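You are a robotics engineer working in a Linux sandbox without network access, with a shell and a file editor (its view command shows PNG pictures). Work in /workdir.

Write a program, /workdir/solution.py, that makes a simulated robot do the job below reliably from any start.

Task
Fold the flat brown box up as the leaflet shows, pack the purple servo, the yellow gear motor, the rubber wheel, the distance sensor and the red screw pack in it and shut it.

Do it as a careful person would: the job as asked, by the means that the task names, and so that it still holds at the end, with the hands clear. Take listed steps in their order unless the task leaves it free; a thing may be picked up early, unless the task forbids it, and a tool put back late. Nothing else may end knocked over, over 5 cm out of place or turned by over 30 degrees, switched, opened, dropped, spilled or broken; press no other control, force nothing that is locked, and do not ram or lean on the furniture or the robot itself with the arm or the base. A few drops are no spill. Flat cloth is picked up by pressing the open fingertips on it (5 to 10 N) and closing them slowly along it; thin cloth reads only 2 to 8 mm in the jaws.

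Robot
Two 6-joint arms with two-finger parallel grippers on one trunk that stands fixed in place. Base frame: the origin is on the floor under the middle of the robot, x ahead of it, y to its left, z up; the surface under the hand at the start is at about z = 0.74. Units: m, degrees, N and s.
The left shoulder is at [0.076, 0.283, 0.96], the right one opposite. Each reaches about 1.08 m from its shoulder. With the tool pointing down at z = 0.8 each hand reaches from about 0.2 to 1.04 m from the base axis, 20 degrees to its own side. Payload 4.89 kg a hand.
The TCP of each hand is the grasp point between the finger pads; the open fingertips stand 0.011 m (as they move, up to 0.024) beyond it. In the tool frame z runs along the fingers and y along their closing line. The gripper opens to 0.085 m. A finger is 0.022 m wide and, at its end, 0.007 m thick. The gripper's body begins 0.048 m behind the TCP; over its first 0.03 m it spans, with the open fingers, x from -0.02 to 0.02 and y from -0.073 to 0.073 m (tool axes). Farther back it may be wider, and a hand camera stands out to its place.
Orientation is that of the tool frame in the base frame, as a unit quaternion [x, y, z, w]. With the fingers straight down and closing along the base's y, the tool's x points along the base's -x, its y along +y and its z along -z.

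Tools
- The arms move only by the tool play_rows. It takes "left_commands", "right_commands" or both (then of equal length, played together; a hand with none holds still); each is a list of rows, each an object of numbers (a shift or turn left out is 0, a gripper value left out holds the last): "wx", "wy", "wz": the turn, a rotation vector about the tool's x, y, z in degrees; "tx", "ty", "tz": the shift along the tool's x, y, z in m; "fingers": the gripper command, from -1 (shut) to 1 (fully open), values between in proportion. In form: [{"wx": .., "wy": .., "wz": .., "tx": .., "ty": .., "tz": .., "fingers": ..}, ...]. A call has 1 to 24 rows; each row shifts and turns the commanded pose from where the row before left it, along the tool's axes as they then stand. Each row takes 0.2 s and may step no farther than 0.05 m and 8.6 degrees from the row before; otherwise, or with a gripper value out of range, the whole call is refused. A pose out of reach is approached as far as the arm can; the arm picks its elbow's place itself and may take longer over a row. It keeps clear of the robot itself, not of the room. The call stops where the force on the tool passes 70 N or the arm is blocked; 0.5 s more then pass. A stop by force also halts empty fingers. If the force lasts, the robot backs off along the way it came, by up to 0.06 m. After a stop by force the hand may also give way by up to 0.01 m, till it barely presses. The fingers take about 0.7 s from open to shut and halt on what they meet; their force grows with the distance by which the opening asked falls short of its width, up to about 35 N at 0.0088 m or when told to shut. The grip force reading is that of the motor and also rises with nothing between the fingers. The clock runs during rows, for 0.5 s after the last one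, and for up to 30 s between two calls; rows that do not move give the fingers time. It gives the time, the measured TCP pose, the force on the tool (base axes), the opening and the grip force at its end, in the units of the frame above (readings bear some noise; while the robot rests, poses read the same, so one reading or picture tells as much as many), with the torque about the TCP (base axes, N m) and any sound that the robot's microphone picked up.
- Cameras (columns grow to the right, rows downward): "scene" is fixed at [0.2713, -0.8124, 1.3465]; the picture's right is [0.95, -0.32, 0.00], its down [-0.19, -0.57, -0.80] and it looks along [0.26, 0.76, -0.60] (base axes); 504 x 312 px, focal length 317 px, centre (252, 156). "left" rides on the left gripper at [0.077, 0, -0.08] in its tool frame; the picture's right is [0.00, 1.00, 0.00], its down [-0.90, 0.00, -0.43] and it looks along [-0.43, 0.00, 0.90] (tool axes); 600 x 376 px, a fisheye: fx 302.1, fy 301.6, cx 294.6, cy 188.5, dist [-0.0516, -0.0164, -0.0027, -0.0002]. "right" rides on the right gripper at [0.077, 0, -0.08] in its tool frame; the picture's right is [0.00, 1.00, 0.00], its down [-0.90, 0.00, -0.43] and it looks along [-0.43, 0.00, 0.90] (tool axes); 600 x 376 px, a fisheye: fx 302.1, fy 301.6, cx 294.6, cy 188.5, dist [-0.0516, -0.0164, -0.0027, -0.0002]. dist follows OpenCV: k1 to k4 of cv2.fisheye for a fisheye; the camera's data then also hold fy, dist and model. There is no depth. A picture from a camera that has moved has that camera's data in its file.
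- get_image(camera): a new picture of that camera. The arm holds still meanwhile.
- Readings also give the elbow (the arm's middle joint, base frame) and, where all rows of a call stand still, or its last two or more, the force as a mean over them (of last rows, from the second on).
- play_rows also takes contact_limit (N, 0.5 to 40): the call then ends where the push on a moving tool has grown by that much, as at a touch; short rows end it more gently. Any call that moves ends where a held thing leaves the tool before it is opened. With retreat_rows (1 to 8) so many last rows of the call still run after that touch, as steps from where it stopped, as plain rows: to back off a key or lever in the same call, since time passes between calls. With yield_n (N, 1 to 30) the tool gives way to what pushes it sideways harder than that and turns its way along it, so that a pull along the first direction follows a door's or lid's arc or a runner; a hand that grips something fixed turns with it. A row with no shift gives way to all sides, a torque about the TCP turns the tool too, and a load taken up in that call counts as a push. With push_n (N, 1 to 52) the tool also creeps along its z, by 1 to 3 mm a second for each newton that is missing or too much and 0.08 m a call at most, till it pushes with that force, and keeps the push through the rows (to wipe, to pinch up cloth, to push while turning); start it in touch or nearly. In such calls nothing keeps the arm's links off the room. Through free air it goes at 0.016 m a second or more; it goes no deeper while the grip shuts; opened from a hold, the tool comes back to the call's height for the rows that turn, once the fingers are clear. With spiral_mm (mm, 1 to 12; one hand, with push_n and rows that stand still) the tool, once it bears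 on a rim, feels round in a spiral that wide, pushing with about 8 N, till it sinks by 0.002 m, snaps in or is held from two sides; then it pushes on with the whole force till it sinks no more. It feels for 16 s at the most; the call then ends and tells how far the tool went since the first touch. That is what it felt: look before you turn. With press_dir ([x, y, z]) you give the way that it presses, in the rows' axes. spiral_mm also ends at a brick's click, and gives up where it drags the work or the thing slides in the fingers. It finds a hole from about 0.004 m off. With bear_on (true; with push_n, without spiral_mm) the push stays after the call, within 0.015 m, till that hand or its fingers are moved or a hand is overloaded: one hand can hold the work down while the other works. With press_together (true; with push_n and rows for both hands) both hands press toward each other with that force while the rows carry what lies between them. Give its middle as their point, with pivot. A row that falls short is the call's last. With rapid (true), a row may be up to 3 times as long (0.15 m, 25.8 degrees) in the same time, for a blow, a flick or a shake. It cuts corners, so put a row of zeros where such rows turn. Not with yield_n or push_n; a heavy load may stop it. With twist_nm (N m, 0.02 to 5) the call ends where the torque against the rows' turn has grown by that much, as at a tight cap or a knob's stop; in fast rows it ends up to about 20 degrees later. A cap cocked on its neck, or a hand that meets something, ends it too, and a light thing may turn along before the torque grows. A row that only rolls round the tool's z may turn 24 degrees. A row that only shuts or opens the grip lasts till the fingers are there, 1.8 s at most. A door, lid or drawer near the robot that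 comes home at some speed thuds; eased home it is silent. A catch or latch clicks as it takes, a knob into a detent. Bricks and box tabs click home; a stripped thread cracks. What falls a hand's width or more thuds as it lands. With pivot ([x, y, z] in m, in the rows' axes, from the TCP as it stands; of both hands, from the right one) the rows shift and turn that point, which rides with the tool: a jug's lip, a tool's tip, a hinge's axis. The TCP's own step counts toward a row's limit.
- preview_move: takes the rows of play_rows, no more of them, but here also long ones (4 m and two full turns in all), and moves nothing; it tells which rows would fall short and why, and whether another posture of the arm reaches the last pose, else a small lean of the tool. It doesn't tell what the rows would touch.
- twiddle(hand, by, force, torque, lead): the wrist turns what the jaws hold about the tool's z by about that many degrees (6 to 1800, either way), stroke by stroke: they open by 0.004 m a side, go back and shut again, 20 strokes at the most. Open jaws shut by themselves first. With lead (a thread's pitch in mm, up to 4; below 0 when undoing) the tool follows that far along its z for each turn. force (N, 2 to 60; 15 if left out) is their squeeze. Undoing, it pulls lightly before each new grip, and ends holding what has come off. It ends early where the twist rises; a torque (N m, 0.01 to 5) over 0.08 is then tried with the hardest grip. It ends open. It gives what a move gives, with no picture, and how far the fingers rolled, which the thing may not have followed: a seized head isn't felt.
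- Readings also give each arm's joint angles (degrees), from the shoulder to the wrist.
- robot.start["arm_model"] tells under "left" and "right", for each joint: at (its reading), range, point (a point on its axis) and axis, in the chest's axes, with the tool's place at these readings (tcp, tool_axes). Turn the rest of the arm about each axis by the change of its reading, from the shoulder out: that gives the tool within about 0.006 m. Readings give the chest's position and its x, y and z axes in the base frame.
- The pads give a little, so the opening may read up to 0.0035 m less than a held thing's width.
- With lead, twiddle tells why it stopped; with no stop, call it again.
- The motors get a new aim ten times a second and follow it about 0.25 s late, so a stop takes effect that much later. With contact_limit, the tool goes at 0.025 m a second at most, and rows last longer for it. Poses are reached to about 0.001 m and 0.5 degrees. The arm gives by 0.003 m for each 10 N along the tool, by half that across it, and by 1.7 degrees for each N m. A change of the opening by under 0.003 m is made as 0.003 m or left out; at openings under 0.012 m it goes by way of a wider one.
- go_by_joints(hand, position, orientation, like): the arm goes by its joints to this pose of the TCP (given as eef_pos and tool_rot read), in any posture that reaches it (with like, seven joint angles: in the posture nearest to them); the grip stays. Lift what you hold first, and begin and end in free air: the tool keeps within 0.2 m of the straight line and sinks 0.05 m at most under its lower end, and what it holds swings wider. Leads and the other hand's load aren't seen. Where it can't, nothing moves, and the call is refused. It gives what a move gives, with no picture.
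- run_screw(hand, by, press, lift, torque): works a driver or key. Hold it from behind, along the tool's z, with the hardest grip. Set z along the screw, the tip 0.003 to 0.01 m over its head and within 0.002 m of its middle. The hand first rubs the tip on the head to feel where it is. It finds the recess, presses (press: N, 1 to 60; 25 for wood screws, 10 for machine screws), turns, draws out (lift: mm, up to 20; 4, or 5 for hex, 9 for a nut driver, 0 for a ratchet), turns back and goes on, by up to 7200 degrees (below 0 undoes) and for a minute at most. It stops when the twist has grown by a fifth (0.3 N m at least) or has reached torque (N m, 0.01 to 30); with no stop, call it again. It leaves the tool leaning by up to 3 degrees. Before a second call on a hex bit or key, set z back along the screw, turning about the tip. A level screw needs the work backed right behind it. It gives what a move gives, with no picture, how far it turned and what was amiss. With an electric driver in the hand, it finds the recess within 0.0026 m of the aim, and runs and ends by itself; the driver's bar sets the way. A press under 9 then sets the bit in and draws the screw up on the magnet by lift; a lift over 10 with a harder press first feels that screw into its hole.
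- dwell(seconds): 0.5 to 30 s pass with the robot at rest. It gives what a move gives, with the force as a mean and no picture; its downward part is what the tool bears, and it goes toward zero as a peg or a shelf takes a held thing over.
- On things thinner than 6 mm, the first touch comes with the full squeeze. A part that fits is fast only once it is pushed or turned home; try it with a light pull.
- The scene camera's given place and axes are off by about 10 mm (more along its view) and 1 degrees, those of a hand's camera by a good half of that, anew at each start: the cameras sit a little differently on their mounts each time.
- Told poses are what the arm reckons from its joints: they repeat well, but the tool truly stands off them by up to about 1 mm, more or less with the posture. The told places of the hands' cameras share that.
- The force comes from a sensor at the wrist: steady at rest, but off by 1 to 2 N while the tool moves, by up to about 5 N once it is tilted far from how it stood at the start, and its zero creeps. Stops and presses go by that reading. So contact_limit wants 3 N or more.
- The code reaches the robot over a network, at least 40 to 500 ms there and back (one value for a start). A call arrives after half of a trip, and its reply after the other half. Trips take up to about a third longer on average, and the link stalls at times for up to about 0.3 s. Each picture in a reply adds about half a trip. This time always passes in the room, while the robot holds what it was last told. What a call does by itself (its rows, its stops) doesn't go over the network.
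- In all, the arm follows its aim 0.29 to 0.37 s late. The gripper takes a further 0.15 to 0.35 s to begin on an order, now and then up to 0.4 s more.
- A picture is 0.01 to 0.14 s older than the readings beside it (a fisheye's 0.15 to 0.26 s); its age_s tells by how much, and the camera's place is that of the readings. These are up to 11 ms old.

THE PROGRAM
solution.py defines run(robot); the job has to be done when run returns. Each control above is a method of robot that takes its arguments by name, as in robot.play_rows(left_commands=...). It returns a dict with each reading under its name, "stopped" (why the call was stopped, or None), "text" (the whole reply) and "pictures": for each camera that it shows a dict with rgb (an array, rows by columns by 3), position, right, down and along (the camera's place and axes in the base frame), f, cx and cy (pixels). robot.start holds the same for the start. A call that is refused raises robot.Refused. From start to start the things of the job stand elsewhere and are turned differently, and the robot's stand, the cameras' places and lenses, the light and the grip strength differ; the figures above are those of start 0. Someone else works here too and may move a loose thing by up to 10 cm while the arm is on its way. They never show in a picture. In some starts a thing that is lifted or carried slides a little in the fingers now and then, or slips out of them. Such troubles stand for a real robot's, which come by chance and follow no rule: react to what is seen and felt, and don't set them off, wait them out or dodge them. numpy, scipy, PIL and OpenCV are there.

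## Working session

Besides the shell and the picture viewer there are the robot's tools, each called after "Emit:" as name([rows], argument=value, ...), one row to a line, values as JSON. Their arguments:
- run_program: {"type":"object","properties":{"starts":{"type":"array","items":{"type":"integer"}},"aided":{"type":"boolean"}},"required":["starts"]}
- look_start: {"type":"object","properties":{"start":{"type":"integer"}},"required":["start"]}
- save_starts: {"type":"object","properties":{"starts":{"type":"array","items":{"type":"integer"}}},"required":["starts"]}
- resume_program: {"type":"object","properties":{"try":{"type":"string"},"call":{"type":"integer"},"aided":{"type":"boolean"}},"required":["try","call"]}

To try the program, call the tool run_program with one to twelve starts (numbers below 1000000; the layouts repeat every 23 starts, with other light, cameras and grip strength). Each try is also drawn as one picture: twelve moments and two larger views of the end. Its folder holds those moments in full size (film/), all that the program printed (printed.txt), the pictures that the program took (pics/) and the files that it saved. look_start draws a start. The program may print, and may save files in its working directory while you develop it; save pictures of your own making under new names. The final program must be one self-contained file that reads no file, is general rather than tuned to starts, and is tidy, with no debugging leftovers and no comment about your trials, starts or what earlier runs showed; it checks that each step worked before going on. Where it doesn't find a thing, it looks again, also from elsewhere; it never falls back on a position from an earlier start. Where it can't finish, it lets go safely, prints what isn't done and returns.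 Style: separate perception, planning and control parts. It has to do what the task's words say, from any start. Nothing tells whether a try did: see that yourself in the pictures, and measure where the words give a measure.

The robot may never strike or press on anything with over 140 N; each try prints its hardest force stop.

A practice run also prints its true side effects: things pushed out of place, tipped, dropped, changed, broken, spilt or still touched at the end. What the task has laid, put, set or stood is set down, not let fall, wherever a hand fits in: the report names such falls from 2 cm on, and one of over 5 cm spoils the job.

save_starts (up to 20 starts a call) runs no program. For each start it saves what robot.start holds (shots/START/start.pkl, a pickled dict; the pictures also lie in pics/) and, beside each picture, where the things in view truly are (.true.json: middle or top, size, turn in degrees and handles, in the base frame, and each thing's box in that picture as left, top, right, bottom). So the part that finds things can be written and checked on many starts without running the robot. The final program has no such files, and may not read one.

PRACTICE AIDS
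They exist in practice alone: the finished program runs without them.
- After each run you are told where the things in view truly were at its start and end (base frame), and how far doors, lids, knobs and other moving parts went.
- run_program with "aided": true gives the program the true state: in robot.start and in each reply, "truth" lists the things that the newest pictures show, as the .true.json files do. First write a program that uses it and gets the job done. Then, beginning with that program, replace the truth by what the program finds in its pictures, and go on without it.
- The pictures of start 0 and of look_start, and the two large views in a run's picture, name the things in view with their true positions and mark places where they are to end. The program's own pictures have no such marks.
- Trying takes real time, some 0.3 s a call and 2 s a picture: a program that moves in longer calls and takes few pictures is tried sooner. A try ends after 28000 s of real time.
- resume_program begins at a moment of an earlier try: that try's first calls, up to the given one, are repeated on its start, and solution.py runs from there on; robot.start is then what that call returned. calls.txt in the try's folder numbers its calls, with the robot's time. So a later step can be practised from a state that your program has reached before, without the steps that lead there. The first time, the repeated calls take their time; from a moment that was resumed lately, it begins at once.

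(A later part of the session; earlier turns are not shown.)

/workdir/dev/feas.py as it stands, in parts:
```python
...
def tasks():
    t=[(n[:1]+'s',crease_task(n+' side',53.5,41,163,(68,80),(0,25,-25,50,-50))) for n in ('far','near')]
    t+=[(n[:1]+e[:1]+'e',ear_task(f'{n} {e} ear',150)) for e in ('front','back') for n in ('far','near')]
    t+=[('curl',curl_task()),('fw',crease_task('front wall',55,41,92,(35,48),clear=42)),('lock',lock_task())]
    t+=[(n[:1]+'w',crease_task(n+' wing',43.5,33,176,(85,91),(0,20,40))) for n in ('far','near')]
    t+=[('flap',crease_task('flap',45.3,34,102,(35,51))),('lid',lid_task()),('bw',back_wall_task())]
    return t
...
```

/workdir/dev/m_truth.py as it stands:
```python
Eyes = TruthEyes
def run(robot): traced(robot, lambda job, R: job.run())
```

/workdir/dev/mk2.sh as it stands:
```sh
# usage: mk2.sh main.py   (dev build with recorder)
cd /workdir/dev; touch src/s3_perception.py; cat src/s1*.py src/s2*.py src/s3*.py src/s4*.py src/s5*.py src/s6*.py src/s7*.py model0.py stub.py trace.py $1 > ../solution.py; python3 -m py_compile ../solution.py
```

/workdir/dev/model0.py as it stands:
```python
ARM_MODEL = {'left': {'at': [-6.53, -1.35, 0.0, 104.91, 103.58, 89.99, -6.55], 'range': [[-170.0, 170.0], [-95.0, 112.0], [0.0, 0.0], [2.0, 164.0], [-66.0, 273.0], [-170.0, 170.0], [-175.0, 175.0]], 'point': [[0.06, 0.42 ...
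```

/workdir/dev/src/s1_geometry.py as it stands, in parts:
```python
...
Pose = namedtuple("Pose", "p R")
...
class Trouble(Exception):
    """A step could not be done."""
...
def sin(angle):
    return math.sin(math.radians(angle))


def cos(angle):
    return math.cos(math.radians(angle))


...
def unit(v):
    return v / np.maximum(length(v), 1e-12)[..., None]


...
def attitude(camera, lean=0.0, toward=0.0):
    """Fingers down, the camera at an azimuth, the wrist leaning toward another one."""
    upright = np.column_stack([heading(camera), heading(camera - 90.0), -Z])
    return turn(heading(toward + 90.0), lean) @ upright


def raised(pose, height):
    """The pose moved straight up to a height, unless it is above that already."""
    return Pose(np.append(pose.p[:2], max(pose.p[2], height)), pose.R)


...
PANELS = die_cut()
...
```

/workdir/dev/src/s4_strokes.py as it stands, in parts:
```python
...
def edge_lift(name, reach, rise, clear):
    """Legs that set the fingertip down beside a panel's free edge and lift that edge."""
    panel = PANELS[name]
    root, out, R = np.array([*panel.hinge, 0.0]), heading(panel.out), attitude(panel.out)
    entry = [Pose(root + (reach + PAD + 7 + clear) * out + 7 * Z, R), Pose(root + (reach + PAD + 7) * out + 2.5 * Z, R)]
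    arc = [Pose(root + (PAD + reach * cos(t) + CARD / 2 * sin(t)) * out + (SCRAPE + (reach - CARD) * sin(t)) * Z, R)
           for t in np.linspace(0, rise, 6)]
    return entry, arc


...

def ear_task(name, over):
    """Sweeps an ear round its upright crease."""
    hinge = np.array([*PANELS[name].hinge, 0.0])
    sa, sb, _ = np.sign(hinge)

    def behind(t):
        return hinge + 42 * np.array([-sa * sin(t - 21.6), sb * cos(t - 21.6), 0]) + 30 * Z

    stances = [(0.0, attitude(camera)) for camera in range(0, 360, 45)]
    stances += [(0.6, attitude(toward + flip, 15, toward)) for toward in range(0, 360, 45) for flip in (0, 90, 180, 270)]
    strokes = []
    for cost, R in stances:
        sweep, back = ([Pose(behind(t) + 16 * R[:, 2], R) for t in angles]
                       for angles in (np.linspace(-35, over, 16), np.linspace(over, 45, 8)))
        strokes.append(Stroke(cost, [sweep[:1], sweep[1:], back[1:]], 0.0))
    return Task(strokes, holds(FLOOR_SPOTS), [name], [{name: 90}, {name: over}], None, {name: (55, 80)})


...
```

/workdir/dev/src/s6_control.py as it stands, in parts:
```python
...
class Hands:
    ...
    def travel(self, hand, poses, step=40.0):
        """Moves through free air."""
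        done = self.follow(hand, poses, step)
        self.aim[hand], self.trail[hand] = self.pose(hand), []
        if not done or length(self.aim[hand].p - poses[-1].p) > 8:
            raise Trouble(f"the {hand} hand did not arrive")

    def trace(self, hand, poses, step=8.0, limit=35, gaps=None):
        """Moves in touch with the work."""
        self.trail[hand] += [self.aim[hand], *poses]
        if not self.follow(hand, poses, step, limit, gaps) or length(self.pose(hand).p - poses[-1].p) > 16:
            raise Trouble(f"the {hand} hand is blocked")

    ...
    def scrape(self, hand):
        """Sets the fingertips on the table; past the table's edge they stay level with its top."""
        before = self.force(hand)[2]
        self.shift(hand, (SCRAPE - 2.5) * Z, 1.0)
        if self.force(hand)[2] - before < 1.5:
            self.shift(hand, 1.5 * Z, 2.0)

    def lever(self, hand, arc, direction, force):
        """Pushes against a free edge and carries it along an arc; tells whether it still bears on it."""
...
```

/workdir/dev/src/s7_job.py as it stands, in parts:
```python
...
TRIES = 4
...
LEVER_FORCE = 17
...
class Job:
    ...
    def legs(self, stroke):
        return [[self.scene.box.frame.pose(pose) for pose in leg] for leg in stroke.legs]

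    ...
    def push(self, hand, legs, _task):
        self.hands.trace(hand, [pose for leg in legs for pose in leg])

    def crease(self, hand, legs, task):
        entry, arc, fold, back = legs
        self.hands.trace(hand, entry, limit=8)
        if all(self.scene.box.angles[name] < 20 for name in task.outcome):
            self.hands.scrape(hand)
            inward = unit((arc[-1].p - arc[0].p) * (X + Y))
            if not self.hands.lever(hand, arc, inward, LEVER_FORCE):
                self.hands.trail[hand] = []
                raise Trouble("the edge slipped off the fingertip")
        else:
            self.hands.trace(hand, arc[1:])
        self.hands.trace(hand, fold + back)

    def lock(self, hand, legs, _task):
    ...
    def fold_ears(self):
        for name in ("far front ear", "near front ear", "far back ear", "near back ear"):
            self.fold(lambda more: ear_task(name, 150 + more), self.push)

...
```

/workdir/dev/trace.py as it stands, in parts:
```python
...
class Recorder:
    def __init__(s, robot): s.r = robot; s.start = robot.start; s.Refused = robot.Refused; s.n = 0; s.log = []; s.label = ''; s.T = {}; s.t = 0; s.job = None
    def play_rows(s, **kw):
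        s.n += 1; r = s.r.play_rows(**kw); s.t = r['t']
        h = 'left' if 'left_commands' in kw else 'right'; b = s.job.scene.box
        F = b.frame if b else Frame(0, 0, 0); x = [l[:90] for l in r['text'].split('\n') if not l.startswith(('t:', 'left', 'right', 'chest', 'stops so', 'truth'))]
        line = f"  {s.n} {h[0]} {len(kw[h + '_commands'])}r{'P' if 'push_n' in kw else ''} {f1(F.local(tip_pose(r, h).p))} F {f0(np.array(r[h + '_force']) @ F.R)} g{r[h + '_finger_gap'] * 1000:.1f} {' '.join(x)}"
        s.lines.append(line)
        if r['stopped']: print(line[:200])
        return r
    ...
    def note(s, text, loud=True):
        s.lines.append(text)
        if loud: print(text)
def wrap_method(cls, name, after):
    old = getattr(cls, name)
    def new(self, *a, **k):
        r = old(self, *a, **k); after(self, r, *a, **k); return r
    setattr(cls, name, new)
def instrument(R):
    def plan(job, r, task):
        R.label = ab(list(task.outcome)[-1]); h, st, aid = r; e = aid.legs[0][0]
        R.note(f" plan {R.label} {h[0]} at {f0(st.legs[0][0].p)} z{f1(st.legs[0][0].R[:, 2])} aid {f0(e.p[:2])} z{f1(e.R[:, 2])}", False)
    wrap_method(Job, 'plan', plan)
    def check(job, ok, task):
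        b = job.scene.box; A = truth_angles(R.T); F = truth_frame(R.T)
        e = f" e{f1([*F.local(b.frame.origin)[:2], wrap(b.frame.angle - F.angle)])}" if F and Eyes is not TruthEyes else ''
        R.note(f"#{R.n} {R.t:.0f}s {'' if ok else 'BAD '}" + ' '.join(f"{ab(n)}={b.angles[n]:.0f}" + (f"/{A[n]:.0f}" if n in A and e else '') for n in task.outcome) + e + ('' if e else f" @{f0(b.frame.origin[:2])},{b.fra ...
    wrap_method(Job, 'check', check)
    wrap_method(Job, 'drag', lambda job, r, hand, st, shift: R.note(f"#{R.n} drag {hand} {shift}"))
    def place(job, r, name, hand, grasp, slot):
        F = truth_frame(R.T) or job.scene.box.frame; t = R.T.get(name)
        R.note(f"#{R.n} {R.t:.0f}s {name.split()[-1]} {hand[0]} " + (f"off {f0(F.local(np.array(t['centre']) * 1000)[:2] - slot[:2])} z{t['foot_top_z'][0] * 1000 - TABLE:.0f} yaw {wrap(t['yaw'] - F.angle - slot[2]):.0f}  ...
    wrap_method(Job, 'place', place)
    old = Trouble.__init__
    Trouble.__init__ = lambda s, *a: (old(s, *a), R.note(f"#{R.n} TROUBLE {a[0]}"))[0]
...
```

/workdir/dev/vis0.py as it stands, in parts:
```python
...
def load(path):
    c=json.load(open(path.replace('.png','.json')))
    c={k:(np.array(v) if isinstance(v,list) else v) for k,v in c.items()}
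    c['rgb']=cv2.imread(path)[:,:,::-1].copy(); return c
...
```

```bash
cd /workdir/runs/038_start0; sed -n '1,400p' log.txt | awk '{n=$1; sub("#","",n)} (n+0>=30 && n+0<=245) || $1=="plan"' | grep -vE " (1[0-9]{2}|2[0-9]{2}|3[0-9]{2})\.[0-9] F" | cut -c1-130 | head -70
```

```text
  30 l 3r -104.4,579.7,329.6 F -0,-0,-0 g0.0 
  31 r 13r 0.3,-100.4,170.2 F -0,0,-0 g0.0 
  34 r 16r 0.6,0.1,170.2 F -0,-0,0 g0.0 
  37 r 15r -51.0,0.0,129.6 F -0,0,0 g0.0 
  38 l 24r 80.2,169.9,187.4 F -0,0,-1 g0.0 
  39 l 11r 156.8,-0.5,128.2 F -1,0,-0 g0.0 
 plan fs l at 158,0,7 z0.0,0.0,-1.0 aid -50,0 z0.4,-0.0,-0.9
  43 r 4r -49.1,0.3,61.9 F -0,1,1 g0.0 
  44 r 7r -49.1,0.1,13.8 F -0,1,0 g0.0 
  45 r 10rP -49.0,0.2,7.0 F -3,-6,45 g0.0 
  46 l 4r 157.5,-0.2,62.7 F -0,-0,0 g0.0 
  47 l 8r 157.7,-0.3,7.4 F -0,-0,0 g0.0 
  48 l 2r 157.7,0.1,2.5 F -0,-0,-0 g0.0 
  49 l 5r 157.9,-0.0,0.3 F -0,0,3 g0.0 
  50 l 15rP 132.8,0.4,37.3 F -0,-0,-0 g0.0 
#50 TROUBLE the edge slipped off the fingertip
  51 l 5r 133.7,-0.2,129.0 F -0,-0,-1 g0.0 
  52 r 13r -50.6,-1.8,129.5 F -1,0,-0 g0.0 
  54 l 24r 3.7,220.9,276.0 F -0,-1,-0 g0.0 
  55 l 10r -44.8,303.9,331.3 F -0,-0,-0 g0.0 
  56 r 11r 38.0,-289.6,328.5 F -0,0,-0 g0.0 
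  59 l 6r 103.2,244.9,330.7 F -1,0,-0 g0.0 
  60 r 6r 157.0,-131.5,330.0 F -0,-0,-0 g0.0 
  63 r 9r -50.4,-0.1,130.2 F -0,0,0 g0.0 
  64 l 24r 147.6,49.2,170.1 F -0,0,-0 g0.0 
  65 l 7r 157.9,0.7,129.3 F -0,-0,0 g0.0 
 plan fs l at 158,0,7 z0.0,0.0,-1.0 aid -50,0 z0.4,-0.0,-0.9
  69 r 4r -49.9,0.6,62.5 F -0,0,0 g0.0 
  70 r 7r -50.3,0.3,13.7 F -1,0,0 g0.0 
  71 r 10rP -50.0,0.3,6.9 F -4,-6,45 g0.0 
  72 l 4r 158.9,-0.5,62.3 F -0,-0,0 g0.0 
  73 l 8r 159.2,-0.7,7.2 F -0,-0,0 g0.0 
  74 l 2r 159.2,-0.2,2.7 F -1,-0,-0 g0.0 
  75 l 5r 159.2,-0.3,0.3 F 0,1,4 g0.0 
  76 l 15rP 129.2,0.1,36.1 F 3,-0,-2 g0.0 
  77 l 24r 121.4,-0.6,47.1 F -1,-0,-0 g0.0 
  78 l 2r 128.9,-0.6,48.4 F -1,-0,-0 g0.0 
  79 l 5r 129.4,-0.9,130.5 F -0,-0,-1 g0.0 
  80 r 4r -50.4,-0.3,15.3 F -1,0,-0 g0.0 
  81 r 6r -49.7,-0.1,130.5 F -1,0,-0 g0.0 
#84 150s fs=75 @423,-108,-8.0
  85 l 5r 50.6,-0.1,130.7 F 0,0,0 g0.0 
  86 r 7r -157.6,0.7,130.2 F 0,0,0 g0.0 
 plan ns r at -158,0,7 z0.0,0.0,-1.0 aid 50,0 z-0.4,0.0,-0.9
  90 l 4r 49.3,0.5,61.3 F 0,0,0 g0.0 
  91 l 7r 49.8,0.2,13.2 F -0,1,1 g0.0 
  92 l 10rP 49.8,0.3,7.0 F -9,6,46 g0.0 
  93 r 4r -157.9,-1.3,62.2 F -0,0,0 g0.0 
  94 r 8r -158.5,-0.8,6.8 F -1,0,0 g0.0 
  95 r 2r -157.9,-0.8,2.1 F 0,1,0 g0.0 
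  96 r 5r -157.8,-0.8,-1.7 F -0,0,0 g0.0 
  97 r 2r -158.4,-0.8,-0.4 F -0,0,0 g0.0 
  98 r 15rP -131.1,-1.0,38.3 F -0,0,-0 g0.0 
#98 TROUBLE the edge slipped off the fingertip
  99 r 5r -131.7,-1.1,130.3 F 0,-0,-0 g0.0 
  100 l 13r 46.1,2.6,128.1 F -0,1,0 g0.0 
  101 l 2r 46.1,2.7,130.0 F -0,1,-0 g0.0 
  103 l 24r -23.2,230.5,282.4 F -0,-0,-0 g0.0 
  104 l 9r -45.6,303.6,331.5 F -1,-0,-1 g0.0 
  105 r 11r 36.2,-289.0,330.8 F -0,0,0 g0.0 
  108 l 6r 102.6,244.9,331.0 F -0,-0,-1 g0.0 
  109 r 6r 156.6,-131.2,329.9 F -1,-0,-0 g0.0 
  112 l 24r 62.1,56.1,174.8 F -0,0,0 g0.0 
  113 l 6r 50.0,0.8,128.7 F 0,0,0 g0.0 
  114 r 17r -156.9,0.4,129.8 F -0,0,0 g0.0 
 plan ns r at -158,0,7 z0.0,0.0,-1.0 aid 50,0 z-0.4,0.0,-0.9
  118 l 4r 49.8,0.2,61.8 F -0,0,0 g0.0 
  119 l 7r 49.9,0.0,13.9 F -0,0,0 g0.0 
  120 l 10rP 50.2,-0.4,7.3 F -11,6,45 g0.0 
  121 r 4r -156.9,-0.6,61.6 F 0,1,0 g0.0 
```

```bash
cd /workdir/dev; cat > ang.py <<'E'
import pickle,sys,glob
d=sorted(glob.glob('/workdir/runs/'+sys.argv[1]+'*'))[0]; lo,hi=(map(int,sys.argv[2:4]) if len(sys.argv)>2 else (0,9999))
A={};last={}
for e in pickle.load(open(d+'/rec.pkl','rb')):
    for t in e['reply'].get('truth',[]):
        if t['name'].startswith('flat') and 'now' in t: A[''.join(w[0] for w in t['name'][15:].replace('left','far').replace('right','near').split())]=round(t['now'])
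    ch={k:v for k,v in A.items() if abs(v-last.get(k,0))>1}
    if ch and lo<=e['n']<=hi: print(e['n'],*[f'{k}={v}' for k,v in ch.items()],end='; ')
    last.update(ch)
print()
E
python3 ang.py 038; cd ../runs/038_start0; grep -E "^ *(12[2-9]|15[1-8]|18[0-8]|20[1-8]|22[0-6]) |plan" log.txt | cut -c1-250 | tail -48 | head -42
```

```text
53 fs=14; 82 fbe=-10 fs=75 ffe=-10; 102 ns=10; 133 nbe=-10 ns=75 nfe=-10; 162 nbe=-28 ns=82 nfe=-28; 190 nbe=-37 ns=87 nfe=-37; 209 fbe=-7 fs=58 ffe=74; 227 ns=84 nfe=78; 
  122 r 8r -156.9,-0.1,6.7 F -1,-0,0 g0.0 
  123 r 2r -156.8,-0.1,1.8 F -0,0,0 g0.0 
  124 r 5r -156.4,-0.2,-2.2 F -0,0,0 g0.0 
  125 r 2r -156.4,-0.2,-0.8 F -0,0,0 g0.0 
  126 r 15rP -128.9,-0.7,37.2 F -4,1,-2 g0.0 
  127 r 24r -62.8,0.8,25.3 F -3,-1,5 g0.0 stopped in row 14 (right hand): the force on the tool changed by as much as was asked; the
  128 r 24r -158.0,-1.1,73.1 F 0,0,-1 g0.0 
  129 r 6r -157.1,0.1,129.4 F -0,-0,-0 g0.0 
 plan ns r at -158,0,7 z0.0,0.0,-1.0 aid 50,0 z-0.4,0.0,-0.9
  151 l 10rP 50.2,0.2,7.2 F -11,7,44 g0.0 
  152 r 4r -157.1,-0.4,61.8 F -0,-0,0 g0.0 
  153 r 8r -156.7,-0.1,6.5 F -0,0,0 g0.0 
  154 r 2r -156.3,-0.0,2.6 F -0,0,-0 g0.0 
  155 r 11r -131.7,-0.8,37.4 F -0,-0,-0 g0.0 
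  156 r 24r -59.4,-0.0,23.2 F -3,1,3 g0.0 stopped in row 20 (right hand): the force on the tool changed by as much as was asked; the
  157 r 24r -159.1,-0.1,83.9 F -0,-0,-0 g0.0 
  158 r 5r -159.1,-0.5,129.2 F -0,0,-0 g0.0 
 plan ns r at -158,0,7 z0.0,0.0,-1.0 aid 50,0 z-0.4,0.0,-0.9
  180 l 10rP 50.3,0.4,7.1 F -11,7,45 g0.0 
  181 r 4r -157.3,-0.0,62.0 F -1,0,0 g0.0 
  182 r 8r -157.7,0.0,6.9 F -1,-0,0 g0.0 
  183 r 2r -157.7,0.0,2.4 F -1,-0,0 g0.0 
  184 r 11r -132.3,0.1,37.3 F -1,0,0 g0.0 
  185 r 24r -69.8,0.1,33.7 F -2,-0,-0 g0.0 
  186 r 9r -128.4,0.3,48.2 F -0,-0,-1 g0.0 
  187 r 5r -128.6,-0.0,130.4 F -0,-0,-0 g0.0 
  188 l 4r 49.4,0.4,14.4 F -0,0,0 g0.0 
 plan ffe l at 125,106,14 z0.0,0.0,-1.0 aid 0,-25 z0.3,0.3,-0.9
  201 l 4r 124.7,105.1,61.8 F -1,0,0 g0.0 
  202 l 7r 125.2,105.4,13.8 F -1,0,0 g0.0 
  203 l 24r 47.4,81.3,13.8 F -0,2,1 g0.0 
  204 l 21r 73.1,119.7,24.5 F -8,3,24 g0.0 
  205 l 4r 72.9,121.5,38.4 F -1,0,-0 g0.0 
  206 l 5r 72.6,121.3,129.9 F -1,0,-1 g0.0 
  207 r 4r -0.1,-24.9,14.7 F -1,-0,-0 g0.0 
  208 r 6r -0.8,-25.2,130.2 F -1,-0,-0 g0.0 
 plan nfe l at -125,106,14 z0.0,0.0,-1.0 aid 0,-25 z-0.3,0.3,-0.9
  220 l 4r -125.8,106.8,61.8 F -1,0,0 g0.0 
  221 l 7r -125.9,106.3,14.1 F -0,0,0 g0.0 
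  222 l 24r -48.5,82.3,14.2 F -0,1,-0 g0.0 
  223 l 21r -73.7,121.2,13.9 F -0,0,-0 g0.0 
  224 l 6r -74.0,122.0,130.2 F -1,1,-1 g0.0 
```

```bash
cd /workdir/dev; python3 - <<'E'
p='src/s4_strokes.py'; s=open(p).read()
s=s.replace("for t in np.linspace(0, rise, 6)]","for t in np.linspace(0, rise, 5)]")
s=s.replace('''def ear_task(name, over):
    """Sweeps an ear round its upright crease."""
    hinge = np.array([*PANELS[name].hinge, 0.0])
    sa, sb, _ = np.sign(hinge)

    def behind(t):
        return hinge + 42 * np.array([-sa * sin(t - 21.6), sb * cos(t - 21.6), 0]) + 30 * Z

    stances = [(0.0, attitude(camera)) for camera in range(0, 360, 45)]
    stances += [(0.6, attitude(toward + flip, 15, toward)) for toward in range(0, 360, 45) for flip in (0, 90, 180, 270)]
    strokes = []
    for cost, R in stances:
        sweep, back = ([Pose(behind(t) + 16 * R[:, 2], R) for t in angles]''','''def ear_task(name, side, over):
    """Sweeps an ear round its crease, on a side wall that stands at some angle."""
    hinge = np.array([*PANELS[name].hinge, 0.0])
    sa, sb, _ = np.sign(hinge)

    def behind(t):
        return hinge + 42 * np.array([-sa * sin(t - 21.6), sb * cos(t - 21.6), 0]) + (sa * 30 * cos(side) - sa * 4) * X + 40 * Z

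    stances = [(abs(cos(camera)) / 2, attitude(camera)) for camera in range(0, 360, 45)]
    stances += [(0.6 + abs(cos(camera)) / 2, attitude(camera, 15, toward))
                for toward in range(0, 360, 45) for camera in range(0, 360, 90)]
    strokes = []
    for cost, R in stances:
        sweep, back = ([Pose(behind(t) + 14 * R[:, 2], R) for t in angles]''')
open(p,'w').write(s)
p='src/s7_job.py'; s=open(p).read()
s=s.replace('''        self.hands.trace(hand, [pose for leg in legs for pose in leg])

    def crease(self, hand, legs, task):
        entry, arc, fold, back = legs
        self.hands.trace(hand, entry, limit=8)
        if all(self.scene.box.angles[name] < 20 for name in task.outcome):
            self.hands.scrape(hand)
            inward = unit((arc[-1].p - arc[0].p) * (X + Y))
            if not self.hands.lever(hand, arc, inward, LEVER_FORCE):
                self.hands.trail[hand] = []
                raise Trouble("the edge slipped off the fingertip")
        else:
            self.hands.trace(hand, arc[1:])
        self.hands.trace(hand, fold + back)
''','''        for leg in legs[1:]:
            self.hands.trace(hand, leg, 10.0, None)

    def lift_edge(self, hand, entry, arc):
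        """An edge that slips off the fingertip stays a little raised, so the next pass gets under it."""
        inward = unit((arc[-1].p - arc[0].p) * (X + Y))
        for _ in range(TRIES):
            self.hands.trace(hand, entry, limit=8)
            self.hands.scrape(hand)
            if self.hands.lever(hand, arc, inward, LEVER_FORCE):
                return
            self.hands.travel(hand, [raised(entry[0], arc[-1].p[2])], 20.0)
        raise Trouble("the edge slips off the fingertip")

    def crease(self, hand, legs, task):
        entry, arc = legs[:2]
        if all(self.scene.box.angles[name] < 25 for name in task.outcome):
            self.lift_edge(hand, entry, arc)
        else:
            self.hands.trace(hand, entry[:1] + arc[1:])
        self.push(hand, legs[1:], task)
''')
s=s.replace("ear_task(name, 150 + more)","ear_task(name, self.scene.box.angles[PANELS[name].parent], 150 + more)")
open(p,'w').write(s)
p='feas.py'; s=open(p).read(); s=s.replace("ear',150)","ear',80,150)"); open(p,'w').write(s)
p='trace.py'; s=open(p).read()
s=s.replace("if r['stopped']: print(line[:200])","if r['stopped']: print(line[:110])")
s=s.replace("    old = Trouble.__init__","    wrap_method(Hands, 'lever', lambda H, ok, *a: ok or R.note(f'#{R.n} slip'))\n    old = Trouble.__init__")
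s=s.replace("s.r = robot; s.start = robot.start;","s.r = robot; s.start = {'arm_model': ARM_MODEL, **robot.start};")
open(p,'w').write(s)
E
bash mk2.sh m_truth.py; python3 mock.py 0 | cut -c1-200
```

```text
0  [nw: drag l (0, 40, 0)]The box is folded, packed and shut.
     ease 28(nw) arms 14(f) leaf 37(distance sensor) parts 9(distance sensor) calls 311 sim 771s cpu 28s
```

Emit:
run_program(starts=[0], aided=true)

```text
start 0: the program ran to its end; ended at 658 s after 342 calls; force stops 0; side effects: none; picture: runs/039_start0/film.png
truly, at the start (base frame, m): flat brown box middle [0.423, -0.108, 0.741], turned 172.0 degrees; purple servo middle [0.495, 0.162, 0.75], turned 114.0 degrees; flat brown box inside top [0.423, -0.11, 0.743], turned 172.0 degrees; yellow gear motor middle [0.727, 0.214, 0.749], turned 131.0 degrees; rubber wheel middle [0.597, 0.21, 0.749], turned 67.0 degrees; distance sensor middle [0.707, 0.032, 0.749], turned -121.0 degrees; red screw pack middle [0.629, -0.004, 0.749], turned 67.0 degrees; box leaflet middle [0.817, -0.257, 0.873], turned -87.0 degrees; flat brown box left back ear middle [0.519, -0.235, 0.741], turned to 0.0 degrees (shut 90.0, open 0.0); flat brown box left side middle [0.535, -0.124, 0.741], turned to -0.0 degrees (shut 90.0, open 0.0); flat brown box left lid wing middle [0.494, -0.345, 0.741], turned to 0.0 degrees (shut 90.0, open 0.0); flat brown box left front ear middle [0.551, -0.013, 0.741], turned to -0.0 degrees (shut 90.0, open 0.0); flat brown box back wall middle [0.407, -0.221, 0.741], turned to -0.0 degrees (shut 90.0, open 0.0); flat brown box lid middle [0.392, -0.327, 0.741], turned to 0.0 degrees (shut 90.0, open 0.0); flat brown box inner wall middle [0.447,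 0.063, 0.741], turned to -0.0 degrees (shut 90.0, open 0.0); flat brown box lid flap middle [0.378, -0.43, 0.741], turned to 0.0 degrees (shut 90.0, open 0.0)
truly, at the end (base frame, m): flat brown box middle [0.432, -0.11, 0.741], turned 173.0 degrees; purple servo middle [0.495, 0.162, 0.75], turned 114.0 degrees; flat brown box inside top [0.431, -0.112, 0.743], turned 173.0 degrees; yellow gear motor middle [0.727, 0.214, 0.749], turned 131.0 degrees; rubber wheel middle [0.597, 0.21, 0.749], turned 67.0 degrees; distance sensor middle [0.707, 0.032, 0.749], turned -121.0 degrees; red screw pack middle [0.629, -0.004, 0.749], turned 67.0 degrees; flat brown box lid flap middle [0.393, -0.432, 0.741], turned to 0.0 degrees (shut 90.0, open 0.0); flat brown box lid middle [0.405, -0.33, 0.742], turned to -0.1 degrees (shut 90.0, open 0.0); flat brown box left lid wing middle [0.507, -0.345, 0.742], turned to 0.0 degrees (shut 90.0, open 0.0); flat brown box right lid wing middle [0.303, -0.321, 0.742], turned to -0.0 degrees (shut 90.0, open 0.0)
truly, parts that move: flat brown box left back ear turns from 90 (shut) to 0 (open) degrees: 0 at the start, -25.8 to 148.2 on the way, 76 at the end; flat brown box left side turns from 90 (shut) to 0 (open) degrees: -0 at the start, -0 to 146.8 on the way, 76.5 at the end; flat brown box left lid wing turns from 90 (shut) to 0 (open) degrees: 0 at the start, 0 to 0 on the way, 0 at the end; flat brown box left front ear turns from 90 (shut) to 0 (open) degrees: -0 at the start, -25.8 to 145.6 on the way, 76.3 at the end; flat brown box back wall turns from 90 (shut) to 0 (open) degrees: -0 at the start, -0 to 0.4 on the way, 0.1 at the end; flat brown box lid turns from 90 (shut) to 0 (open) degrees: 0 at the start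, -0.2 to 0 on the way, -0.1 at the end; flat brown box inner wall turns from 90 (shut) to 0 (open) degrees: -0 at the start, -0.9 to 22.7 on the way, 14.5 at the end; flat brown box lid flap turns from 90 (shut) to 0 (open) degrees: 0 at the start, 0 to 0 on the way, 0 at the end
#48 slip
#60 101s fs=76 @423,-108,-7.8
#74 slip
#87 147s ns=76 @426,-109,-7.8
#105 178s ffe=75 @426,-109,-7.7
#123 209s nfe=76 @426,-109,-7.7
#141 240s fbe=76 @427,-109,-7.7
#159 274s nbe=76 @427,-109,-7.7
#172 slip
#176 slip
#180 slip
#184 slip
#185 TROUBLE the edge slips off the fingertip
#219 396s fw=9 wt=62 @429,-109,-7.3
#240 432s fw=47 @430,-109,-7.4
  252 l 24r 0.9,64.7,53.1 F -3,9,6 g39.1 stopped in row 23 (left hand): the force on the tool changed by as mu
#252 TROUBLE the left hand is blocked
  277 l 24r -0.1,66.1,51.5 F -2,4,6 g39.1 stopped in row 23 (left hand): the force on the tool changed by as m
#277 TROUBLE the left hand is blocked
  302 l 24r 1.7,65.4,52.6 F -3,10,6 g39.1 stopped in row 23 (left hand): the force on the tool changed by as m
#302 TROUBLE the left hand is blocked
  327 l 24r 1.0,65.9,53.3 F -5,11,8 g37.1 stopped in row 23 (left hand): the force on the tool changed by as m
#327 TROUBLE the left hand is blocked
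#340 TROUBLE the left hand is blocked
Not done, as the left hand is blocked: lock the front wall; fold the wings, the flap and the back wall; pack the purple servo; pack the yellow gear motor; pack the rubber wheel; pack the distance sensor; pack the red screw pack; shut the lid
calls 342 sim 658s real 708s cpu 15s
```

```bash
cd /workdir/dev; ls; wc -l src/*; cat src/s1_geometry.py src/s2_arm.py
```

```text
allmock.sh
ang.py
base0.py
base1.py
body0.py
caps0.py
ctl.py
dbg1.py
e1.py
e10.py
e11.py
e12.py
e13.py
e14.py
e15.py
e16.py
e17.py
e18.py
e19.py
e2.py
e20.py
e21.py
e22.py
e23.py
e3.py
e4.py
e5.py
e6.py
e7.py
e8.py
e9.py
exp.py
feas.py
fitc.py
it.py
kin.py
last.sh
lay.py
lid0.py
m_truth.py
mk.sh
mk2.sh
mock.py
model0.py
mont.py
p0_head.py
src
stub.py
trace.py
vis0.py
  220 src/s1_geometry.py
  110 src/s2_arm.py
    0 src/s3_perception.py
  204 src/s4_strokes.py
  182 src/s5_planner.py
  139 src/s6_control.py
  293 src/s7_job.py
 1148 total
"""Fold a flat mailer box, pack five parts into it and shut it, with two arms.

All lengths are millimetres, all angles degrees. The box frame has its origin in
the middle of the box's floor on the table: a runs across the box, b toward its
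front wall, z up. A hand's pose is that of its closed fingertips.
"""
import functools
import itertools
import math
from collections import namedtuple

import cv2
import numpy as np
from scipy.optimize import least_squares, minimize
from scipy.spatial.transform import Rotation

# ------------------------------------------------------------------ geometry

X, Y, Z = np.eye(3)
TABLE = 740.0
HANDS = ("left", "right")
Pose = namedtuple("Pose", "p R")
Block = namedtuple("Block", "centre R half")


class Trouble(Exception):
    """A step could not be done."""


def other(hand):
    return "right" if hand == "left" else "left"


def sin(angle):
    return math.sin(math.radians(angle))


def cos(angle):
    return math.cos(math.radians(angle))


def length(v):
    return np.linalg.norm(v, axis=-1)


def unit(v):
    return v / np.maximum(length(v), 1e-12)[..., None]


def wrap(angle):
    return (angle + 180.0) % 360.0 - 180.0


def turn(axis, angle):
    return cv2.Rodrigues(axis * math.radians(angle))[0]


def heading(angle):
    return np.array([cos(angle), sin(angle), 0.0])


def azimuth(v):
    return math.degrees(math.atan2(v[1], v[0]))


def attitude(camera, lean=0.0, toward=0.0):
    """Fingers down, the camera at an azimuth, the wrist leaning toward another one."""
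    upright = np.column_stack([heading(camera), heading(camera - 90.0), -Z])
    return turn(heading(toward + 90.0), lean) @ upright


def raised(pose, height):
    """The pose moved straight up to a height, unless it is above that already."""
    return Pose(np.append(pose.p[:2], max(pose.p[2], height)), pose.R)


def distance_to(blocks, points):
    """How far each point is from the nearest block."""
    nearest = np.full(points.shape[:-1], 1e3)
    for block in blocks:
        outside = np.abs((points - block.centre) @ block.R) - block.half
        nearest = np.minimum(nearest, length(np.maximum(outside, 0)))
    return nearest


class Frame:
    """A level frame: a place on the table and a turn about the vertical."""

    def __init__(self, x, y, angle, height=0.0):
        self.origin = np.array([x, y, TABLE + height])
        self.angle = float(angle)
        self.R = turn(Z, angle)

    def point(self, local):
        return self.origin + np.asarray(local, float) @ self.R.T

    def local(self, point):
        return (point - self.origin) @ self.R

    def pose(self, local):
        return Pose(self.point(local.p), self.R @ local.R)

    def moved(self, a, b, angle, height=0.0):
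        x, y, z = self.point((a, b, height))
        return Frame(x, y, self.angle + angle, z - TABLE)

    def apart(self, frame, radius):
        """How far a point at this radius may lie from its twin in another frame."""
        return length(frame.origin - self.origin) + radius * abs(math.radians(wrap(frame.angle - self.angle)))


# ----------------------------------------------------- the box and the parts

CARD = 3.0
Panel = namedtuple("Panel", "parent hinge out outline")
Part = namedtuple("Part", "size grip width slot")


def die_cut():
    """The panels of the flat blank, each after the one that it hangs on."""
    def mirrored(half):
        return half + [(-a, b) for a, b in reversed(half)]

    panels = {
        "floor": Panel(None, (0, 0), 0, mirrored([(86.5, -86.5), (86.5, 86.5)])),
        "front wall": Panel("floor", (0, 86.5), 90, mirrored([(86.5, 86.5), (86.5, 140)])),
        "wall top": Panel("front wall", (0, 140), 90, mirrored([(83, 140), (83, 146.3)])),
        "inner wall": Panel("wall top", (0, 146.3), 90, mirrored([(79, 146.3), (79, 196)])),
        "back wall": Panel("floor", (0, -86.5), 270, mirrored([(86.5, -86.5), (86.5, -139.7)])),
        "lid": Panel("back wall", (0, -139.7), 270, mirrored([(82.5, -139.7), (82.5, -302.7)])),
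        "flap": Panel("lid", (0, -302.7), 270, mirrored([(78, -302.7), (78, -325), (66, -348)])),
    }
    wing = [(82.5, -147), (112, -190), (126, -205), (126, -282), (82.5, -297)]
    ear = [(89.5, 83.3), (139, 83.3), (139, 122), (129, 142.3), (89.5, 142.3)]
    side = [(86.5, -83.3), (140, -83.3), (140, 83.3), (86.5, 83.3)]
    for name, s, out in (("far", 1, 0), ("near", -1, 180)):
        panels[name + " side"] = Panel("floor", (86.5 * s, 0), out, [(a * s, b) for a, b in side])
        panels[name + " wing"] = Panel("lid", (82.5 * s, -225), out, [(a * s, b) for a, b in wing])
        for end, e in (("front", 1), ("back", -1)):
            panels[f"{name} {end} ear"] = Panel(name + " side", (90 * s, 83.3 * e), 90 * e,
                                                [(a * s, b * e) for a, b in ear])
    return panels


PANELS = die_cut()

# Each part's size, where along it the jaws take it, how wide it is there, and its place in the box.
PARTS = {
    "purple servo": Part((54, 42, 20), -6, 36, (42, -40, 90)),
    "yellow gear motor": Part((65, 36, 19), -4, 22, (46, 32, 90)),
    "rubber wheel": Part((41, 41, 18), 0, 41, (-30, -36, 0)),
    "distance sensor": Part((46, 22, 18), 0, 20, (-3, 13, 90)),
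    "red screw pack": Part((52, 34, 18), 0, 34, (-46, 41, 0)),
}


def family(name):
    """A panel and all that hang on it."""
    return [name] + [n for child, panel in PANELS.items() if panel.parent == name for n in family(child)]


@functools.cache
def rim(name):
    """Points along a panel's outline, in the middle of the card."""
    corners = np.insert(np.array(PANELS[name].outline, float), 2, CARD / 2, axis=1)
    return np.concatenate([np.linspace(a, b, math.ceil(length(b - a) / 12), endpoint=False)
                           for a, b in zip(corners, np.roll(corners, -1, axis=0))])


class Box:
    """Where the box is and how far each of its creases is folded."""

    def __init__(self, frame, angles=None):
        self.frame = frame
        self.angles = angles or dict.fromkeys(PANELS, 0.0)

    def folded(self, angles):
        return Box(self.frame, {**self.angles, **angles})

    def placed(self):
        """For each panel, the motion that takes its points from the flat blank to the base frame."""
        poses = {None: Pose(self.frame.origin, self.frame.R)}
        for name, panel in PANELS.items():
            hinge, parent = np.array([*panel.hinge, CARD / 2]), poses[panel.parent]
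            fold = turn(heading(panel.out - 90), self.angles[name])
            poses[name] = Pose(parent.p + parent.R @ (hinge - fold @ hinge), parent.R @ fold)
        return poses

    def points(self, name, flat):
        return self.placed[name].p + np.asarray(flat, float) @ self.placed[name].R.T

    def blocks(self, names=PANELS):
        """Those of the panels that stand up from the table."""
        blocks = []
        for name in names:
            if self.points(name, rim(name))[:, 2].max() > TABLE + 8:
                low, high = rim(name).min(0), rim(name).max(0)
                blocks.append(Block(self.points(name, (low + high) / 2), self.placed[name].R,
                                    (high - low + CARD * Z) / 2))
        return blocks


class Scene:
    """What is known of the things on the table."""

    def __init__(self):
        self.box = None
        self.parts = {}
        self.on_table = None
        self.leaflet = Block(np.array([800.0, 0.0, TABLE + 135]), np.eye(3), np.array([520.0, 900.0, 135.0]))

    def part_blocks(self, without=None):
        return [Block(frame.point(PARTS[name].size[2] / 2 * Z), frame.R, np.array(PARTS[name].size) / 2)
                for name, frame in self.parts.items() if name != without]

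    def is_packed(self, name):
        return name in self.parts and np.abs(self.box.frame.local(self.parts[name].origin)[:2]).max() < 62


# ------------------------------------------------------------------ the arms

TIP = 24.0          # closed fingertips beyond the TCP
MAX_GAP = 85.0
PAD = 11.0          # half a finger's width
NAIL = 6.35         # a fingertip's thickness
KNUCKLE = 13.0      # a finger's thickness above its tip

# The robot's body as spheres. Links: how many, radius, and the room that the robot keeps round them.
LINK_SPHERES = {"base": (3, 60, 26), "shoulder": (3, 60, 26), "upper arm": (8, 50, 26), "elbow": (3, 55, 20),
                "forearm": (9, 38, 20), "wrist 1": (4, 40, 20), "wrist 2": (3, 40, 20), "wrist 3": (5, 40, 14)}
# Hand: tool x, tool y, height above the fingertips, radius, and its share in a jaw's travel.
HAND_SPHERES = np.array(
    [(0, 0, 103, 36, 0), (-33, 0, 130, 24, 0), (50, 0, 125, 18, 0), (80, 16, 120, 19, 0), (80, -16, 120, 19, 0)]
    + [(0, s * y, height, radius, s * share) for s in (1, -1) for y, height, radius, share in
       ((45, 92, 20, 0.2), (28, 70, 19, 0.6), (13, 50, 14, 1), (1, 32, 12, 1), (1, 12, 12, 1))])
LINK_OF = np.array([name for name, (count, _, _) in LINK_SPHERES.items() for _ in range(count)]
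                   + ["finger" if height < 60 else "hand" for height in HAND_SPHERES[:, 2]])
RADIUS = np.array([r for count, r, _ in LINK_SPHERES.values() for _ in range(count)] + list(HAND_SPHERES[:, 3]))
PADDED = RADIUS + [LINK_SPHERES[name][2] if name in LINK_SPHERES else 5 for name in LINK_OF]
FINGERS = LINK_OF == "finger"
OWN_PAIRS = np.nonzero(
    np.outer(np.isin(LINK_OF, ["base", "shoulder", "upper arm"]),
             np.isin(LINK_OF, ["wrist 1", "wrist 2", "wrist 3", "hand", "finger"]))
    | np.outer(LINK_OF == "forearm", LINK_OF == "hand"))


def shortening(gap):
    """How far the fingertips draw back as the jaws open."""
    return 57.0 - math.sqrt(57.0**2 - (gap / 2 - 5.5)**2)


def room_between(first, second):
    """The clearance between each of the first and each of the second postures of the two arms."""
    a, b = (np.float32(centres.reshape(-1, 3) - TABLE * Z) for centres in (first, second))
    squared = np.sum(a * a, 1)[:, None] + np.sum(b * b, 1) - 2 * a @ b.T
    apart = np.sqrt(np.maximum(squared, 0)).reshape(len(first), len(PADDED), len(second), len(PADDED))
    return ((apart - np.float32(PADDED)).min(3) - PADDED[:, None]).min(1)


class Arm:
    """Kinematics of one arm in its elbow-up posture."""

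    def __init__(self, model, chest, side):
        point = np.array(model["point"]) * 1000 + chest
        self.side = side
        self.base = point[0]
        self.upper = length(np.cross(point[3] - point[1], model["axis"][1]))
        self.fore = length(point[4] - point[3])
        self.offset = abs((point[5] - point[0]) @ np.array(model["axis"][1]))
        self.wrist = length(np.cross(point[6] - point[5], model["axis"][6]))
        self.tool = abs((point[5] - chest - np.array(model["tcp"]) * 1000) @ np.array(model["axis"][6])) + TIP
        self.range = np.delete(np.array(model["range"]), 2, axis=0)

    def wrist_axes(self, p, along):
        """The wrist's centre, the shoulder's pan, the level axis of the arm's plane and the axis of wrist 2."""
        centre = p - self.tool * along
        d = centre - self.base
        radius = np.maximum(np.hypot(d[..., 0], d[..., 1]), self.offset + 1)
        pan = np.arctan2(d[..., 1], d[..., 0]) + self.side * np.arcsin(self.offset / radius)
        out = np.stack([np.cos(pan), np.sin(pan), 0 * pan], -1)
        return centre, pan, out, unit(np.cross(along, np.cross(Z, out)))

    def roll(self, p, R):
        w = self.wrist_axes(p, R[..., 2])[3]
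        return self.side * np.arctan2(-np.sum(w * R[..., 1], -1), -np.sum(w * R[..., 0], -1))

    def body(self, p, R, gap):
        """For arrays of poses: the spheres' centres, and how far the arm is from its limits and from itself."""
        along = R[..., 2]
        centre, pan, out, w = self.wrist_axes(p, along)
        n = -self.side * np.cross(Z, out)
        knee = centre - self.wrist * w
        r, z = np.sum((knee - self.base) * out, -1), (knee - self.base)[..., 2]
        span = np.hypot(r, z)
        bend = np.arccos(np.clip((span**2 - self.upper**2 - self.fore**2) / (2 * self.upper * self.fore), -1, 1))
        lift = np.arctan2(r, z) - np.arctan2(self.fore * np.sin(bend), self.upper + self.fore * np.cos(bend))
        pitch = lift + bend + np.pi / 2 - np.arctan2(np.sum(w * out, -1), w[..., 2])
        swing = np.arccos(np.clip(np.sum(along * n, -1), -1, 1))
        joints = np.degrees(np.stack([-self.side * pan, lift, bend, pitch, swing, self.roll(p, R)], -1))

        base = self.base + 0 * out
        upper = self.upper * (np.sin(lift)[..., None] * out + np.cos(lift)[..., None] * Z)
        elbow, end = base + upper + 7 * n, knee + (7 - self.offset) * n
        rods = [(base - 100 * Z, base + 20 * Z), (base + 38 * n, base + 158 * n),
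                (base + 138 * n + 0.12 * upper, base + 138 * n + 0.9 * upper), (elbow + 20 * n, elbow + 140 * n),
                (elbow + 0.1 * (end - elbow), elbow + 0.92 * (end - elbow)), (end - 25 * n, end + 90 * n),
                (knee - 10 * w, knee + 70 * w), (centre - 20 * along, centre + 115 * along)]
        links = [np.linspace(a, b, count, axis=-2) for (a, b), (count, _, _) in zip(rods, LINK_SPHERES.values())]
        x, y, height, _, share = HAND_SPHERES.T
        hand = np.column_stack([x, y + share * gap / 2, -height - np.abs(share) * shortening(gap)])
        centres = np.concatenate(links + [p[..., None, :] + hand @ np.swapaxes(R, -1, -2)], -2)

        i, j = OWN_PAIRS
        own = (length(centres[..., i, :] - centres[..., j, :]) - PADDED[i] - PADDED[j]).min(-1)
        travel = np.minimum(joints - self.range[:, 0], self.range[:, 1] - joints).min(-1)
        return centres, np.minimum(np.minimum(own, 4 * (travel - 3)), self.upper + self.fore - span - 5)

    def between(self, start, end):
        """Poses on a straight line, with the last joint turning the way that its range allows."""
        first, last = (math.degrees(self.roll(*pose)) for pose in (start, end))
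        count = math.ceil(max(2, abs(last - first) / 16, length(end.p - start.p) / 40))
        poses = []
        for s in np.linspace(0, 1, count + 1)[1:]:
            p, along = start.p + s * (end.p - start.p), unit(start.R[:, 2] + s * (end.R[:, 2] - start.R[:, 2]))
            x = turn(along, -self.side * (first + s * (last - first))) @ -self.wrist_axes(p, along)[3]
            poses.append(Pose(p, np.column_stack([x, np.cross(along, x), along])))
        return poses
```

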